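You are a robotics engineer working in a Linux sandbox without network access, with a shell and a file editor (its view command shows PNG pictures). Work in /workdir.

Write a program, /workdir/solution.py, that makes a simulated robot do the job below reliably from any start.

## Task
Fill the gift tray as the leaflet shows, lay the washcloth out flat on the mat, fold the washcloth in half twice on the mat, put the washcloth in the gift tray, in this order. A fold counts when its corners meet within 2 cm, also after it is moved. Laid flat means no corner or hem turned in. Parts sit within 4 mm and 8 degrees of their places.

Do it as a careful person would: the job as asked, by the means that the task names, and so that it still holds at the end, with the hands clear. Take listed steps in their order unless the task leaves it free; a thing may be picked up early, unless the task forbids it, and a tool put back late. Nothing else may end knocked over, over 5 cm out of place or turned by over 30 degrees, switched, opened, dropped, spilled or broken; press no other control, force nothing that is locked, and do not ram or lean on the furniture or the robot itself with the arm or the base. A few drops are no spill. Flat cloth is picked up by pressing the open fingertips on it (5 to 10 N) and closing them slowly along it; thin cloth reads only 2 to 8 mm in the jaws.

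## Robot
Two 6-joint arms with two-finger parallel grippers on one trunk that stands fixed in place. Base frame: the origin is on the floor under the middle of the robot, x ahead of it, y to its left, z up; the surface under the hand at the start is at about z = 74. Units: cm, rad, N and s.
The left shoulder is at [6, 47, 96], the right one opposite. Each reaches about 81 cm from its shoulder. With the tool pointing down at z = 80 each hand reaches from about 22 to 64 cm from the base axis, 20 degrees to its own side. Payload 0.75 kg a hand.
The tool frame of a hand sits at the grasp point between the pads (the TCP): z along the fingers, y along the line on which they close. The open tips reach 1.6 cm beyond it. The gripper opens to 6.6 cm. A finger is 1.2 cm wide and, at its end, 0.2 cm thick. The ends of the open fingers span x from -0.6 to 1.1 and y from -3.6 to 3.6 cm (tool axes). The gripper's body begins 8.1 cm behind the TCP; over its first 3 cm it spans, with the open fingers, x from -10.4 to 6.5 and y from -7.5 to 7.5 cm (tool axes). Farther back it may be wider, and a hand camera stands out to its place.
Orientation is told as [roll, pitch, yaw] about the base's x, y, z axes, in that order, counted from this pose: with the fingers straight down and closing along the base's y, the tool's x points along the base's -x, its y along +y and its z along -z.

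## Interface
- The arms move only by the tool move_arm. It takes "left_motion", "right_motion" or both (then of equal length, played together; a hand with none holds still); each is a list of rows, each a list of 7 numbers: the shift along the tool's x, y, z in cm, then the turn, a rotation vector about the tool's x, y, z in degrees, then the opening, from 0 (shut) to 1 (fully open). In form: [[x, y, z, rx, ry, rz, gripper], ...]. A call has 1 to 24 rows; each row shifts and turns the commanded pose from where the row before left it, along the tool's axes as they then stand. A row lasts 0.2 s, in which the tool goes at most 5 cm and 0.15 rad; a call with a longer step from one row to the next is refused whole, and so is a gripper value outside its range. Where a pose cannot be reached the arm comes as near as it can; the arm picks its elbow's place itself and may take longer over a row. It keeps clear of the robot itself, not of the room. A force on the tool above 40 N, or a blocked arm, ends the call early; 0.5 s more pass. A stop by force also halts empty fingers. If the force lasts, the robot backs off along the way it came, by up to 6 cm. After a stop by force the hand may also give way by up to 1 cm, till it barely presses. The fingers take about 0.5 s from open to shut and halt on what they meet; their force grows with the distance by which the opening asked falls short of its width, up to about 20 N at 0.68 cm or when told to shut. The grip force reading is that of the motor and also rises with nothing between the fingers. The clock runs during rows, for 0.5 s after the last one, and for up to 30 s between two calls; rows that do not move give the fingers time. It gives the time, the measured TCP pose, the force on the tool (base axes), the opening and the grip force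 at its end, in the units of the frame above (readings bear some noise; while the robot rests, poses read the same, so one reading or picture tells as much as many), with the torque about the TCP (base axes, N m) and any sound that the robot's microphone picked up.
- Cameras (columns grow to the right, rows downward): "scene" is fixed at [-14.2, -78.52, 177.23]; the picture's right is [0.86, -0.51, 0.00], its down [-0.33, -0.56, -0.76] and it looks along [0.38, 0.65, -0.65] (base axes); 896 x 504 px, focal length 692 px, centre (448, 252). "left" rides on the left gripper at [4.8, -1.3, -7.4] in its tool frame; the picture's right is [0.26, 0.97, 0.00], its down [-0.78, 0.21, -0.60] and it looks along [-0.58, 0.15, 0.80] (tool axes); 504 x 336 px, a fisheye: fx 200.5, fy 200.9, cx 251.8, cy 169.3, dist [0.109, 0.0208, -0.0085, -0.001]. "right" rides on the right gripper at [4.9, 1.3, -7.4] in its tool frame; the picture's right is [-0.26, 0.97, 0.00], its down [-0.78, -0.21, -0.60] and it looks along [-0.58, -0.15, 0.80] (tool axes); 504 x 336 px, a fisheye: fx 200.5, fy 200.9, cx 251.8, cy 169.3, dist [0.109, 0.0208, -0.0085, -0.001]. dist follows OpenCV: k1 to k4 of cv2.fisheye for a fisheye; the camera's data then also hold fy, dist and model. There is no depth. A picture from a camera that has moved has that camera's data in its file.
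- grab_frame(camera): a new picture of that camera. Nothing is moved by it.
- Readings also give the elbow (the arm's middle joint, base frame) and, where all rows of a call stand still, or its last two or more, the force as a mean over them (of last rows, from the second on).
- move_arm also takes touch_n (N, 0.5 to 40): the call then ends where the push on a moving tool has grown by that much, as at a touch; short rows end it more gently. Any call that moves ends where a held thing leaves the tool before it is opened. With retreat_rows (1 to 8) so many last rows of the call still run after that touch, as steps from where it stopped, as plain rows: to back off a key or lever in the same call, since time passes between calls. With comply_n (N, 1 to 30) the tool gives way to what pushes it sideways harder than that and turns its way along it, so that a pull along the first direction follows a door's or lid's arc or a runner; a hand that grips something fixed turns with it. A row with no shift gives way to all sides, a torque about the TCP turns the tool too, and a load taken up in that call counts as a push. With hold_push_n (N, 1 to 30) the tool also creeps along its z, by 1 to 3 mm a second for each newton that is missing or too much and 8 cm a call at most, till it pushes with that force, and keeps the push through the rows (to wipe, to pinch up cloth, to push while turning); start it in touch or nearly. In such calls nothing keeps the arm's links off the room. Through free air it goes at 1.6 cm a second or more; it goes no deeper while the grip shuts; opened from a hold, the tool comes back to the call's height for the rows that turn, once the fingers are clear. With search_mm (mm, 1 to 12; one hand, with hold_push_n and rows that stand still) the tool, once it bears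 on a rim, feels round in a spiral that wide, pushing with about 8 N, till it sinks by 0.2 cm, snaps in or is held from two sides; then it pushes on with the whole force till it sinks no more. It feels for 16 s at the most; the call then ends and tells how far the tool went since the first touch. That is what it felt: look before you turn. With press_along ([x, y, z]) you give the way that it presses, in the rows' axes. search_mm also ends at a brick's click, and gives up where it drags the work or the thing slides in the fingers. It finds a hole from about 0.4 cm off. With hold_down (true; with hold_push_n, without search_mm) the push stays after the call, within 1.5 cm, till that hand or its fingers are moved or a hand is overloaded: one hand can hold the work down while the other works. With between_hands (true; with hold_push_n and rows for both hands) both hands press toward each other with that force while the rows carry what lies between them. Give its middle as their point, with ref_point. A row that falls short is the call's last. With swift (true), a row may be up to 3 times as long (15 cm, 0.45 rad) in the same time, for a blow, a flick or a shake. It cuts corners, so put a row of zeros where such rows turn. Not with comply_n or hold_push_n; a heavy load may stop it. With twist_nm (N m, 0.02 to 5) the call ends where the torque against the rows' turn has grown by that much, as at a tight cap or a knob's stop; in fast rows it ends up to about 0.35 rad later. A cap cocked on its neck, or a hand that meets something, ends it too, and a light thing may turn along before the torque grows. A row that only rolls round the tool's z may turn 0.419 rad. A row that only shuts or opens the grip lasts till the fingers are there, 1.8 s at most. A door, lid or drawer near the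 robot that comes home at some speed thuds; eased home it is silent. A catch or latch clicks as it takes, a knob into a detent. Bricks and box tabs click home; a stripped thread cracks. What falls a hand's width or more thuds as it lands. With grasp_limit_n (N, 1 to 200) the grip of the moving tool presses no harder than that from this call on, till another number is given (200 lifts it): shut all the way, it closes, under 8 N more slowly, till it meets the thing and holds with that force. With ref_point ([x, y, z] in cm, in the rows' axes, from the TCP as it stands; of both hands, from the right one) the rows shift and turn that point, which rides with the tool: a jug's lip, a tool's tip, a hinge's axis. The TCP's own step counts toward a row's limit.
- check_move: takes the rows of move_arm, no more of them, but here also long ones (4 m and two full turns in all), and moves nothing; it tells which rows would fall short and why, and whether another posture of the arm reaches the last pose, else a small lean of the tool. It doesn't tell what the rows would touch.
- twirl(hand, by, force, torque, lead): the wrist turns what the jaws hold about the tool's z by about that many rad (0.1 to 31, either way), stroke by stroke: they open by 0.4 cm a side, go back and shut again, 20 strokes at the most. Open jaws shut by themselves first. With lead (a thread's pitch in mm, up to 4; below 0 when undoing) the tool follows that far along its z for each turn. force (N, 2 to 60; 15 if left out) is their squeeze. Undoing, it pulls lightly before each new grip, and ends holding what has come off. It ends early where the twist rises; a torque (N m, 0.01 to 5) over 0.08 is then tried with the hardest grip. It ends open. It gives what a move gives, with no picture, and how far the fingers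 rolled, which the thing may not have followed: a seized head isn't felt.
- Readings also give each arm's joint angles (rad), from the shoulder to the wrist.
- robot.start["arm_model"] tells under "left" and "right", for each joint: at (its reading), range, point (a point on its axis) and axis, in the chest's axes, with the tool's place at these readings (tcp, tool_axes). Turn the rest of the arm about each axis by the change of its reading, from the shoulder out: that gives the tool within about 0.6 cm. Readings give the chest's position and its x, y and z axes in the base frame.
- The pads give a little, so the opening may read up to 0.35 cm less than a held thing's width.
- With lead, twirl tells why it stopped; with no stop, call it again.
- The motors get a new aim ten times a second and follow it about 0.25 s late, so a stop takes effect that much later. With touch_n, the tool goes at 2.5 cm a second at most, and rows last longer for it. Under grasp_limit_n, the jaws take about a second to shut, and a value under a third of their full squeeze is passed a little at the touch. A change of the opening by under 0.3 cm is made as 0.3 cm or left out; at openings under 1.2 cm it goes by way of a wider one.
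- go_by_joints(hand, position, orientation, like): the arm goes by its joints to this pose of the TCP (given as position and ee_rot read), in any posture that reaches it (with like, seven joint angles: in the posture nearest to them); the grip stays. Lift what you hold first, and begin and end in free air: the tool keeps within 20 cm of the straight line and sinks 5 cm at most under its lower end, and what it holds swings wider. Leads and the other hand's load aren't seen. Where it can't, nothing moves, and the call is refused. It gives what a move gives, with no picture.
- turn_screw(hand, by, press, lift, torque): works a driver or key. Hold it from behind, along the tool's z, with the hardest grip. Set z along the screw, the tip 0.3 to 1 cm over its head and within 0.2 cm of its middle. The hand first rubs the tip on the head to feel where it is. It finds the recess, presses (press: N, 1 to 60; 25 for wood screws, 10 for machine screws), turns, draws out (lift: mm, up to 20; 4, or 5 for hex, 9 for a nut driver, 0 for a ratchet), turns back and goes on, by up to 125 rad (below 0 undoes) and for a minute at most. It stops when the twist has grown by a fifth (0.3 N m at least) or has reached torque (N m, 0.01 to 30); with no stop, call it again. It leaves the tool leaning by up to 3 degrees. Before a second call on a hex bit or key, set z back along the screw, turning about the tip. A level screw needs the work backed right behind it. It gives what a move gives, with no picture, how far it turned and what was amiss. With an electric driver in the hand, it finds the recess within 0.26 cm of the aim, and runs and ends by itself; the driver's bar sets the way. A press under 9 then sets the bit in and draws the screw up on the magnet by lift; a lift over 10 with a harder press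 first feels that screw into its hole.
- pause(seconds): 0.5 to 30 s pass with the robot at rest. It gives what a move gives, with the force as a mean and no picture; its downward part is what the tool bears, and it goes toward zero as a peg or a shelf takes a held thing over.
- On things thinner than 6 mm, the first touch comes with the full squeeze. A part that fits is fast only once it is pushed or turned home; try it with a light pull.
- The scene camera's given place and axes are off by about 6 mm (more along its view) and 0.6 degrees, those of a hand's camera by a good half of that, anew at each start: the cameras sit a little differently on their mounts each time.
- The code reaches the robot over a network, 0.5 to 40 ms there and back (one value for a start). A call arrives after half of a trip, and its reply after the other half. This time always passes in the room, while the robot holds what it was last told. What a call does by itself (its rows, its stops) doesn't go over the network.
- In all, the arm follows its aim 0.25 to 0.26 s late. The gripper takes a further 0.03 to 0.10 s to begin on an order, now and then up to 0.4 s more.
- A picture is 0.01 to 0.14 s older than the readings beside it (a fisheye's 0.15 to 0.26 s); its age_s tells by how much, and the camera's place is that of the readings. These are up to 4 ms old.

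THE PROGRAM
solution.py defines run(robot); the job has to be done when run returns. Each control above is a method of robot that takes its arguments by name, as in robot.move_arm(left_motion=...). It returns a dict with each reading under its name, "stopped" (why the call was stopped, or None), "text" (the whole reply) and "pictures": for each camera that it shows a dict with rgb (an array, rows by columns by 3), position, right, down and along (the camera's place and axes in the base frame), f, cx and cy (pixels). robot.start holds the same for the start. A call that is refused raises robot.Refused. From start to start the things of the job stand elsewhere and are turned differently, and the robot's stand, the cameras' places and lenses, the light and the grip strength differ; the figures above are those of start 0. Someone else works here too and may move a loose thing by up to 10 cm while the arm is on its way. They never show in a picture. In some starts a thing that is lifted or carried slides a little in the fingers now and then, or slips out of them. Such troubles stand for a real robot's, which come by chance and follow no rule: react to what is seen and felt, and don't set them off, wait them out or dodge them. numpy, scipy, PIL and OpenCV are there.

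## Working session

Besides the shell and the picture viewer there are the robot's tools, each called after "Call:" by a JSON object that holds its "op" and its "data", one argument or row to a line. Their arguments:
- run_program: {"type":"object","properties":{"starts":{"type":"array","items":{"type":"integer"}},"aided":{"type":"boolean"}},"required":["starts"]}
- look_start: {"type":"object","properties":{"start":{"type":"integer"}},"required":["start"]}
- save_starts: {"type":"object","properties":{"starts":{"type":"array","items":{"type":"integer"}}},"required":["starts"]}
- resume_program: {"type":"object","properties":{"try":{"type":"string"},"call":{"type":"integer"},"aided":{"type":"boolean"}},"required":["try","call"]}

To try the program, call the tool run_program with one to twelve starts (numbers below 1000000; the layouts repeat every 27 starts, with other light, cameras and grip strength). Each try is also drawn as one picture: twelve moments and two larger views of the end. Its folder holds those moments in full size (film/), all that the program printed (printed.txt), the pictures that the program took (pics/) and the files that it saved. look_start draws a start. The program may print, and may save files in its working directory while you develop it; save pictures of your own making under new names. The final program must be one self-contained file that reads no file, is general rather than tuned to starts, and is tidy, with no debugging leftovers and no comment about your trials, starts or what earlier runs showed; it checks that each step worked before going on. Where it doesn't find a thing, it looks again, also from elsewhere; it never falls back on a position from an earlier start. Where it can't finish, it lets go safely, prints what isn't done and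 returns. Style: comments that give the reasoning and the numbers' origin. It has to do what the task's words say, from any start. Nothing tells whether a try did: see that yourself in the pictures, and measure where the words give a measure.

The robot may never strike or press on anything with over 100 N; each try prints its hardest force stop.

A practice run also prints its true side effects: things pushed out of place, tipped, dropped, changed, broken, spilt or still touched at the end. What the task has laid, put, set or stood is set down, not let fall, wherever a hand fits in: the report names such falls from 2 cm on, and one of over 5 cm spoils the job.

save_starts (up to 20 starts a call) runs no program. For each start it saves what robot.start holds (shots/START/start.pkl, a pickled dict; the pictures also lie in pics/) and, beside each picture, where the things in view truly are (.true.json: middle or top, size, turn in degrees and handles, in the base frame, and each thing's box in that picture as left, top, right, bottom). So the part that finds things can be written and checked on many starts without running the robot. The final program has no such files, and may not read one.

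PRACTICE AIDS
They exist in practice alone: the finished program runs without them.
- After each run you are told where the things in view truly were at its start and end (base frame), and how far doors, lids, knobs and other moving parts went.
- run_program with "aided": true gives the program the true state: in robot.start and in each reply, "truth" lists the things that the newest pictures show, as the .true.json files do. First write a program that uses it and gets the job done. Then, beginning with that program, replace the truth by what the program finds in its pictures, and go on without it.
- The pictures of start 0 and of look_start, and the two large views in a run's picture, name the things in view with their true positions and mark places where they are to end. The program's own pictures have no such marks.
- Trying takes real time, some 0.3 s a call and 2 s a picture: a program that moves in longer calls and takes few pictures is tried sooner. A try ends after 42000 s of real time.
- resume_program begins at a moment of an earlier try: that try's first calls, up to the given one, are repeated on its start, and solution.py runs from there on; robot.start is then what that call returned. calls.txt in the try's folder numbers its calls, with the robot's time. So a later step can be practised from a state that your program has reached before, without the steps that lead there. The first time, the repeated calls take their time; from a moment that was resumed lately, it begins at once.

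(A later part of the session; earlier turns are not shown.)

```bash
cd /workdir; wc -l src/*.py; ls dev; ls runs | tail -30
```

```text
   441 src/a_core.py
   338 src/b_view.py
    97 src/c_shapes.py
   202 src/d_things.py
   519 src/e_bench.py
   314 src/f_tray.py
   110 src/g_outline.py
   108 src/h_layers.py
   340 src/h_spread.py
   268 src/i_fold.py
   127 src/j_job.py
  2864 total
build.sh
cache_corners.pkl
cache_nudge024.pkl
cal1.py
cal2.pkl
cal2.py
cal3.py
cl.sh
col.pkl
col.py
e10.py
e11.py
e12.py
e13.py
e14.py
e2.py
e3.py
e4.py
e5.py
e6.py
e7.py
e8.py
e9.py
explib.py
fing.py
geo.py
jt.py
lay.py
lay2.py
lay_fit.py
layers.py
log.py
m0.png
m12.png
m18.png
m24.png
m6.png
meas.py
mkres.py
mock.py
mock_all.sh
mont.py
mv.py
old_i_fold_020.py
old_i_fold_023.py
ov.py
p1.py
pk.txt
r1.py
r2.py
rd.py
res.py
s.py
sheet.py
show.py
state.py
sw.py
t_ask.py
t_balm.py
t_cal.py
t_call.py
t_carry.py
t_cu.py
t_dat.py
t_e10.py
t_e11.py
t_e12.py
t_e13.py
t_e14.py
t_ev.py
t_f1.py
t_f2.py
t_f3.py
t_fallen.py
t_fallen2.py
t_film.py
t_find.py
t_flat.py
t_hang.py
t_lay0.py
t_lay1.py
t_lmc.py
t_mat.py
t_mc.py
t_mock10.py
t_mock11.py
t_mock12.py
t_mock13.py
t_mock14.py
t_mock5.py
t_mock7.py
t_mock7b.py
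t_mock8.py
t_mock9.py
t_mockr.py
t_nud.py
t_out.py
t_pics.py
t_pk.py
t_plan.py
t_real13.py
t_refit.py
t_slips.py
t_stock.py
t_stop.py
t_sup.py
t_traylay.py
t_zoom.py
t_zoom2.py
truth.py
tt.py
v.png
v1.png
xc.py
022_start233
022_start234
022_start242
023_start244
023_start245
023_start247
023_start253
023_start254
023_start256
023_start258
023_start262
023_start269
024_start271
024_start274
024_start277
024_start280
024_start282
024_start283
024_start291
024_start293
024_start296
025_start298
025_start299
025_start301
025_start304
025_start307
025_start308
025_start310
025_start314
025_start316
```

```bash
cd /workdir; cat src/a_core.py
```

```text
import copy
import itertools

import cv2
import numpy as np
from scipy.ndimage import gaussian_filter1d, minimum_filter1d
from scipy.optimize import least_squares
from scipy.spatial.distance import cdist

TABLE = 74.0      # height of the table top; all heights are calibrated to it
TIP = 1.6         # the fingertips reach this far beyond the TCP
TIPS = np.array([0.4, 0.0, TIP])   # the middle between their ends, in the tool frame
FULL_OPEN = 6.6   # widest opening of the jaws
AHEAD, UP = np.array([1.0, 0.0, 0.0]), np.array([0.0, 0.0, 1.0])
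DOWN_AXES = np.diag([-1.0, 1.0, -1.0])   # tool axes at roll = pitch = yaw = 0


class Trouble(Exception):
    """A step did not work; the text says which."""


class Lost(Trouble):
    """A move, a grasp or a placing failed in a way that is worth another try."""


# ---------------------------------------------------------------------------
# Poses (4 x 4 matrices, cm; angles named yaw or tilt are in degrees)
# ---------------------------------------------------------------------------

def rot(vector):
    return cv2.Rodrigues(np.array(vector, float))[0]


def rotvec(R):
    axis = np.array([R[2, 1] - R[1, 2], R[0, 2] - R[2, 0], R[1, 0] - R[0, 1]]) / 2
    sin, cos = np.linalg.norm(axis), (np.trace(R) - 1) / 2
    if cos < -0.9:
        return cv2.Rodrigues(np.ascontiguousarray(R))[0].ravel()
    return axis * (np.arctan2(sin, cos) / sin if sin > 1e-12 else 1.0)


def pose(position=(0, 0, 0), R=None):
    M = np.eye(4)
    M[:3, 3] = position
    if R is not None:
        M[:3, :3] = R
    return M


def spin(yaw):
    return rot(UP * np.radians(yaw))


def upright(x, y, z, yaw):
    return pose((x, y, z), spin(yaw))


def yaw_of(M):
    return bearing(M[:2, 0])


def bearing(v):
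    return np.degrees(np.arctan2(v[1], v[0]))


def heading(yaw):
    return spin(yaw)[:, 0]


def wrap(angle, period=360.0):
    return (angle + period / 2) % period - period / 2


def unit(v):
    return v / np.maximum(np.linalg.norm(v, axis=-1, keepdims=True), 1e-9)


def norm(v):
    return np.linalg.norm(v, axis=-1)


def inv(M):
    return pose(-M[:3, :3].T @ M[:3, 3], M[:3, :3].T)


def apply(M, points):
    return np.asarray(points, float) @ M[:3, :3].T + M[:3, 3]


def from_six(v):
    return pose(v[:3], rot(v[3:]))


def to_six(M):
    return np.r_[M[:3, 3], rotvec(M[:3, :3])]


def shifted(M, by):
    return pose(M[:3, 3] + by, M[:3, :3])


def raised(M, height):
    return shifted(M, UP * height)


def orthonormal(R):
    u, _, vt = np.linalg.svd(R)
    return u @ vt


def camera_pose(picture):
    axes = np.c_[picture["right"], picture["down"], picture["along"]]
    return pose(picture["position"], orthonormal(axes))


# ---------------------------------------------------------------------------
# Arms
# ---------------------------------------------------------------------------

JOINTS = [0, 1, 3, 4, 5, 6]   # the third of the seven readings is a dummy
HAND_LENGTH = 20.0            # wrist centre to TCP, from the arm model
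WRIST_REACH = 59.3            # upper arm 30.6 + forearm 30, less a bend of the elbow
ELBOW_LIMIT = 2.47            # the arm silently stays short of bends over about 2.53 rad
# Friction and gravity leave each joint this far from its aim (rad) after a move
# up (1) or down (-1) its range. They are first values; each arm refines them.
JOINT_LAG = {1: (-0.006, 0.002, 0.0, -0.005, -0.004, -0.008), -1: (0.006, 0.022, 0.02, 0.005, 0.006, 0.008)}
# The robot keeps these corners of the hand (fingers, rail, camera, back; tool
# axes) off its base plate. They and the limits come from check_move's answers.
HAND_CORNERS = np.array([[x, side * y, z] for side in (1, -1) for x, y, z in (
    (1.5, 3.6, 1.6), (2.2, 4.9, -1.0), (-1.6, 4.9, -1.0), (3.3, 7.4, -4.2), (-3.4, 7.4, -4.2), (6.6, 1.5, -6.4),
    (-9.8, 2.0, -9.5))])
PLATE_FRONT, PLATE_TOP = 18.7, 84.5


class Arm:
    """Kinematics and state of one arm.

    The readings come from the motors and are off by constant joint offsets.
    `nominal` maps joints to the pose that the robot reports and is commanded
    in; `true` maps them to where the hand really is, once calibrated.
    """

    def __init__(self, name, start):
        model = start["arm_model"][name]
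        chest = np.array(start["chest position"])
        self.name = name
        self.side = 1 if name == "left" else -1
        self.rest = np.array(model["at"])[JOINTS]
        self.range = np.array(model["range"])[JOINTS]
        self.points = np.array(model["point"])[JOINTS] + chest
        self.axes = unit(np.array(model["axis"])[JOINTS])
        self.home = pose(model["tcp"] + chest, orthonormal(np.array(model["tool_axes"]).T))
        self.shoulder = self.points[1]
        self.errors = np.zeros(18)   # joint offsets, camera mount, arm base
        self.lag = {way: np.array(lag) for way, lag in JOINT_LAG.items()}
        self.opening, self.view = 1.0, None
        self.read(start)
        self.lose_aim()
        self.mounts = [to_six(inv(self.nominal(self.q)) @ camera_pose(start["pictures"][name]))]

    def read(self, reply):
        roll, pitch, yaw = reply[self.name + "_ee_rot"]
        R = rot([0, 0, yaw]) @ rot([0, pitch, 0]) @ rot([roll, 0, 0]) @ DOWN_AXES
        # The pose is told to 0.1 mm, the joints only to 1 mrad: refine them.
        joints = np.array(reply[self.name + "_joint angles"])[JOINTS]
        self.q = self.invert(pose(reply[self.name + "_position"], R), joints)
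        self.force = np.array(reply[self.name + "_contact_force"])
        self.width = reply[self.name + "_gripper_width"]
        self.squeeze = reply[self.name + "_gripper_force"]

    def chain(self, q):
        """Tool pose and its Jacobian by the product of the joints' turns."""
        M, axes, points = np.eye(4), [], []
        for axis, point, angle in zip(self.axes, self.points, q - self.rest):
            axes.append(M[:3, :3] @ axis)
            points.append(apply(M, point))
            R = rot(axis * angle)
            M = M @ pose(point - R @ point, R)
        M = M @ self.home
        return M, np.vstack([np.cross(axes, M[:3, 3] - np.array(points)).T, np.array(axes).T])

    def nominal(self, q):
        return self.chain(q)[0]

    def invert(self, target, q):
        """Damped Newton steps from q to the joints of a nominal pose."""
        scale = np.r_[1, 1, 1, [HAND_LENGTH] * 3]
        for _ in range(40):
            M, J = self.chain(q)
            miss = scale * np.r_[target[:3, 3] - M[:3, 3], rotvec(target[:3, :3] @ M[:3, :3].T)]
            if np.abs(miss).max() < 1e-3:
                break
            J = J * scale[:, None]
            step = np.linalg.solve(J.T @ J + 0.05 * np.eye(6), J.T @ miss)
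            q = q + step / max(1.0, np.abs(step).max() / 0.4)
        return q

    def base(self, errors):
        return pose(self.shoulder) @ from_six(errors[12:]) @ pose(-self.shoulder)

    def true(self, q, errors=None):
        errors = self.errors if errors is None else errors
        return self.base(errors) @ self.nominal(q + errors[:6])

    def mount(self, errors=None):
        """True pose of the camera in the tool frame."""
        errors = self.errors if errors is None else errors
        return from_six(errors[6:12]) @ self.told_mount()

    def told_mount(self):
        return from_six(np.mean(self.mounts, axis=0))

    @property
    def tool(self):
        return self.true(self.q)

    pose = tool

    def solve(self, target, reach=WRIST_REACH):
        """Joints (elbow up, wrist unflipped) for a true pose, or None."""
        target = inv(self.base(self.errors)) @ target
        wrist = target[:3, 3] - HAND_LENGTH * target[:3, 2] - self.shoulder
        if norm(wrist) > reach:
            return None
        azimuth = np.radians(bearing(wrist))
        q = np.array([azimuth * self.axes[0, 2], 0.3, 1.4, 0.0, 1.2, 0.0])
        sideways = self.nominal(q)[:3, :2].T @ target[:3, 0]
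        q[5] = np.arctan2(sideways[1], sideways[0]) * np.sign(self.axes[5] @ self.home[:3, 2])
        q = self.invert(target, q)
        if norm(to_six(inv(self.nominal(q)) @ target)) > 0.02:
            return None
        q = q - self.errors[:6]
        q[5] = wrap(q[5], 2 * np.pi)
        inside = (q > self.range[:, 0] + 0.05) & (q < self.range[:, 1] - 0.05)
        # A nearly straight wrist would make the forearm spin: keep it bent.
        return q if inside.all() and q[4] > 0.15 and abs(q[3]) < (1.4 if q[4] < 0.55 else 1.9) else None

    def meets_plate(self, M):
        x, y, z = apply(M, HAND_CORNERS).T
        # The arms' own feet stand on the plate and are taller.
        wall = np.where(np.abs(np.abs(y) - abs(self.shoulder[1])) < 12, PLATE_TOP + 6, PLATE_TOP)
        return ((x < PLATE_FRONT) & (z < wall)).any()

    def can(self, *poses):
        """Whether the arm reaches all these poses with some room to spare."""
        for M in poses:
            q = None if self.meets_plate(M) else self.solve(M, WRIST_REACH - 0.5)
            if q is None or q[2] > ELBOW_LIMIT:
                return False
        return True

    def azimuth(self, point):
        return bearing(np.asarray(point)[:2] - self.shoulder[:2])

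    def hand(self, point, yaw, tilt=0.0, lean=None, held=(0, 0, 0)):
        """Tool pose with its point `held` at a place: fingers down and the camera
        looking along yaw, then tilted so that the fingers point toward the
        direction lean (away from the shoulder, if none is given)."""
        lean = self.azimuth(point) if lean is None else lean
        R = rot(np.radians(tilt) * heading(lean - 90)) @ spin(yaw) @ DOWN_AXES
        return pose(np.array(point) - R @ held, R)

    def leaning(self, M, held=(0, 0, 0)):
        """A pose, tilted about a point of the tool as far as the arm needs to reach it."""
        point = apply(M, held)
        for tilt in np.radians(np.arange(0, 70, 2)):
            R = rot(tilt * heading(self.azimuth(point) - 90)) @ M[:3, :3]
            if norm(point - R @ held - HAND_LENGTH * R[:, 2] - self.shoulder) < WRIST_REACH - 1.5:
                break
        return pose(point - R @ held, R)

    def reaching(self, point, yaw, tilt=0.0, held=(0, 0, 0)):
        return self.leaning(self.hand(point, yaw, tilt, None, held), held)

    def viewing(self, point, distance, yaw, tilt=0.0, ahead=8.0):
        """A pose from which the camera sees a point so many degrees ahead of the
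        fingers' direction. The fingers leave -8 to 18 degrees free."""
        for more in range(int(tilt), 75, 3):
            M = self.hand(point, yaw, more)
            sight = rot([0, -np.radians(ahead), 0])[:, 2]
            M[:3, 3] = point - M[:3, :3] @ (distance * sight + self.mount()[:3, 3])
            if self.can(M):
                return M
        return None

    def lose_aim(self):
        """Rows count from the robot's aim, which is unknown at first and after a
        stop or a push. The next long free move shows it again."""
        self.aim, self.lost_aim = self.q - (self.lag[1] + self.lag[-1]) / 2, True

    def aim_for(self, q, q_from):
        """The aim that friction turns into the joints q, coming from q_from."""
        ways = [q - q_from > 0.002, q - q_from < -0.002]
        return q - np.select(ways, [self.lag[1], self.lag[-1]], self.q - self.aim)

    def learn(self, turned):
        """After a free move, joints that slid show their lag, or else the aim."""
        slid = np.abs(turned) > 0.03
        surplus = (self.q - self.aim - np.where(turned > 0, self.lag[1], self.lag[-1])) * slid
        if self.lost_aim or np.abs(surplus).max() > 0.04:
            self.aim, self.lost_aim = self.aim + surplus, slid.sum() < 5
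        else:
            for way in self.lag:
                self.lag[way] += 0.25 * surplus * (np.sign(turned) == way)


def eased(count):
    """Shares of a path after each of so many rows, slower at both ends."""
    middle = np.arange(count) + 0.5
    steps = np.minimum(1.0, np.minimum(middle, count - middle) / 1.5)
    return np.cumsum(steps) / steps.sum()


class Body:
    """Both arms: motion, grip and pictures."""

    def __init__(self, robot):
        self.robot = robot
        self.left, self.right = self.arms = [Arm(name, robot.start) for name in ("left", "right")]
        self.moved = False
        self.table_colour = {}

    def call(self, control, **arguments):
        try:
            reply = getattr(self.robot, control)(**arguments)
        except self.robot.Refused as refusal:
            raise Trouble(f"{control} was refused: {refusal}") from None
        for arm in self.arms:
            arm.read(reply)
        self.moved = control != "pause"
        return reply

    def pause(self, seconds=0.5):
        self.call("pause", seconds=seconds)

    @staticmethod
    def line(arm, start, end, count):
        """Rows for a straight way of the TCP. The orientation follows the
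        joints, so that the wrist turns the way that its range allows."""
        first, last = arm.nominal(start), arm.nominal(end)
        rows, before = [], first
        for share in eased(count):
            M = arm.nominal(start + share * (end - start))
            M[:3, 3] = first[:3, 3] + share * (last[:3, 3] - first[:3, 3])
            rows.append(to_six(inv(before) @ M))
            before = M
        return np.array(rows)

    def play(self, aims, speed=20.0, openings=None, **options):
        """Runs the arms together through their lists of aims; False if stopped."""
        rows = {arm: [] for arm in aims}
        for leg in range(len(next(iter(aims.values())))):
            for count in itertools.count(1):
                lines = [self.line(arm, ([arm.aim] + way)[leg], way[leg], count) for arm, way in aims.items()]
                steps = np.vstack(lines)
                # A row lasts 0.2 s and may turn by 0.15 rad.
                if norm(steps[:, :3]).max() <= speed * 0.2 and norm(steps[:, 3:]).max() <= 0.145:
                    break
            for arm, steps in zip(aims, lines):
                rows[arm].extend(steps)
        for arm, way in aims.items():
            if openings and arm in openings:
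                arm.opening = float(np.clip(openings[arm] / FULL_OPEN, 0, 1))
            rows[arm] = [[*map(float, row[:3]), *map(float, np.degrees(row[3:])), arm.opening]
                         for row in rows[arm]]
            arm.aim = way[-1]
        for first in range(0, len(rows[arm]), 24):
            motions = {arm.name + "_motion": rows[arm][first:first + 24] for arm in aims}
            reply = self.call("move_arm", **motions, **options)
            if reply["stopped"] or "out of reach" in reply["text"]:
                for arm in aims:
                    arm.lose_aim()
                return False
        return True

    def move_both(self, paths, speed=20.0, openings=None, free=True, **options):
        """Moves hands through lists of true poses; False if stopped on the way.
        `free` says that nothing but a light load acts on the hands at the end."""
        aims, last_start = {}, {}
        for arm, path in paths.items():
            joints = [arm.solve(M, WRIST_REACH + 0.7) for M in path]
            if any(q is None for q in joints):
                raise Lost(f"the {arm.name} hand cannot reach {path[-1][:3, 3].round()}")
            aims[arm] = [arm.aim_for(q, before) for q, before in zip(joints, [arm.q] + joints)]
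            last_start[arm] = ([arm.q] + joints)[-2]
        arrived = self.play(aims, speed, openings, **options)
        if arrived and free:
            for arm in paths:
                arm.learn(arm.q - last_start[arm])
        return arrived

    def move(self, arm, *path, speed=20.0, opening=None, **options):
        return self.move_both({arm: path}, speed, None if opening is None else {arm: opening}, **options)

    def creep(self, arm, target, point=(0, 0, 0), within=0.12, tries=3):
        """Corrects a pose in free air till a point of the tool is where the target
        has it. Every move scatters by about 1 mm, so less is a matter of luck."""
        def miss():
            return norm((apply(arm.tool, point) - apply(target, point)) * (1, 1, 0.5))

        for _ in range(tries):
            if miss() < within:
                break
            self.move(arm, target, speed=5.0)
        return miss()

    def push(self, arm, force, rows, opening=None, **options):
        """Presses straight down with a force for so many rows; then, if an
        opening is given, the jaws go to it while the push lasts."""
        motion = [[0.0] * 6 + [arm.opening]] * rows
        if opening is not None:
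            arm.opening = opening / FULL_OPEN
            motion += [[0.0] * 6 + [arm.opening]] * 2
        reply = self.call("move_arm", **{arm.name + "_motion": motion}, hold_push_n=force,
                          press_along=(-arm.tool[2, :3]).tolist(), **options)
        arm.lose_aim()
        return reply

    def grip(self, arms, opening, limit=200):
        """Sets the jaws of one or two hands; the second row lets them settle."""
        arms = arms if isinstance(arms, (list, tuple)) else [arms]
        for arm in arms:
            arm.opening = float(np.clip(opening / FULL_OPEN, 0, 1))
        motions = {arm.name + "_motion": [[0.0] * 6 + [arm.opening]] * 2 for arm in arms}
        self.call("move_arm", **motions, grasp_limit_n=limit)

    def look(self, arm):
        """A picture from a hand, with the calibrated pose of its camera."""
        if self.moved:
            self.pause()   # pictures are 0.26 s old, and the arm trails by as much
        picture = self.robot.grab_frame(camera=arm.name)["pictures"][arm.name]
        told = camera_pose(picture)
        if len(arm.mounts) < 6:
            arm.mounts.append(to_six(inv(arm.nominal(arm.q)) @ told))
        arm.q = arm.invert(told @ inv(arm.told_mount()), arm.q)
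        view = View(picture, arm.tool @ arm.mount(), arm)
        if arm.name not in self.table_colour:
            self.table_colour[arm.name] = view.find_table_colour()
        view.balance(self.table_colour[arm.name])
        arm.view = view
        return view
```

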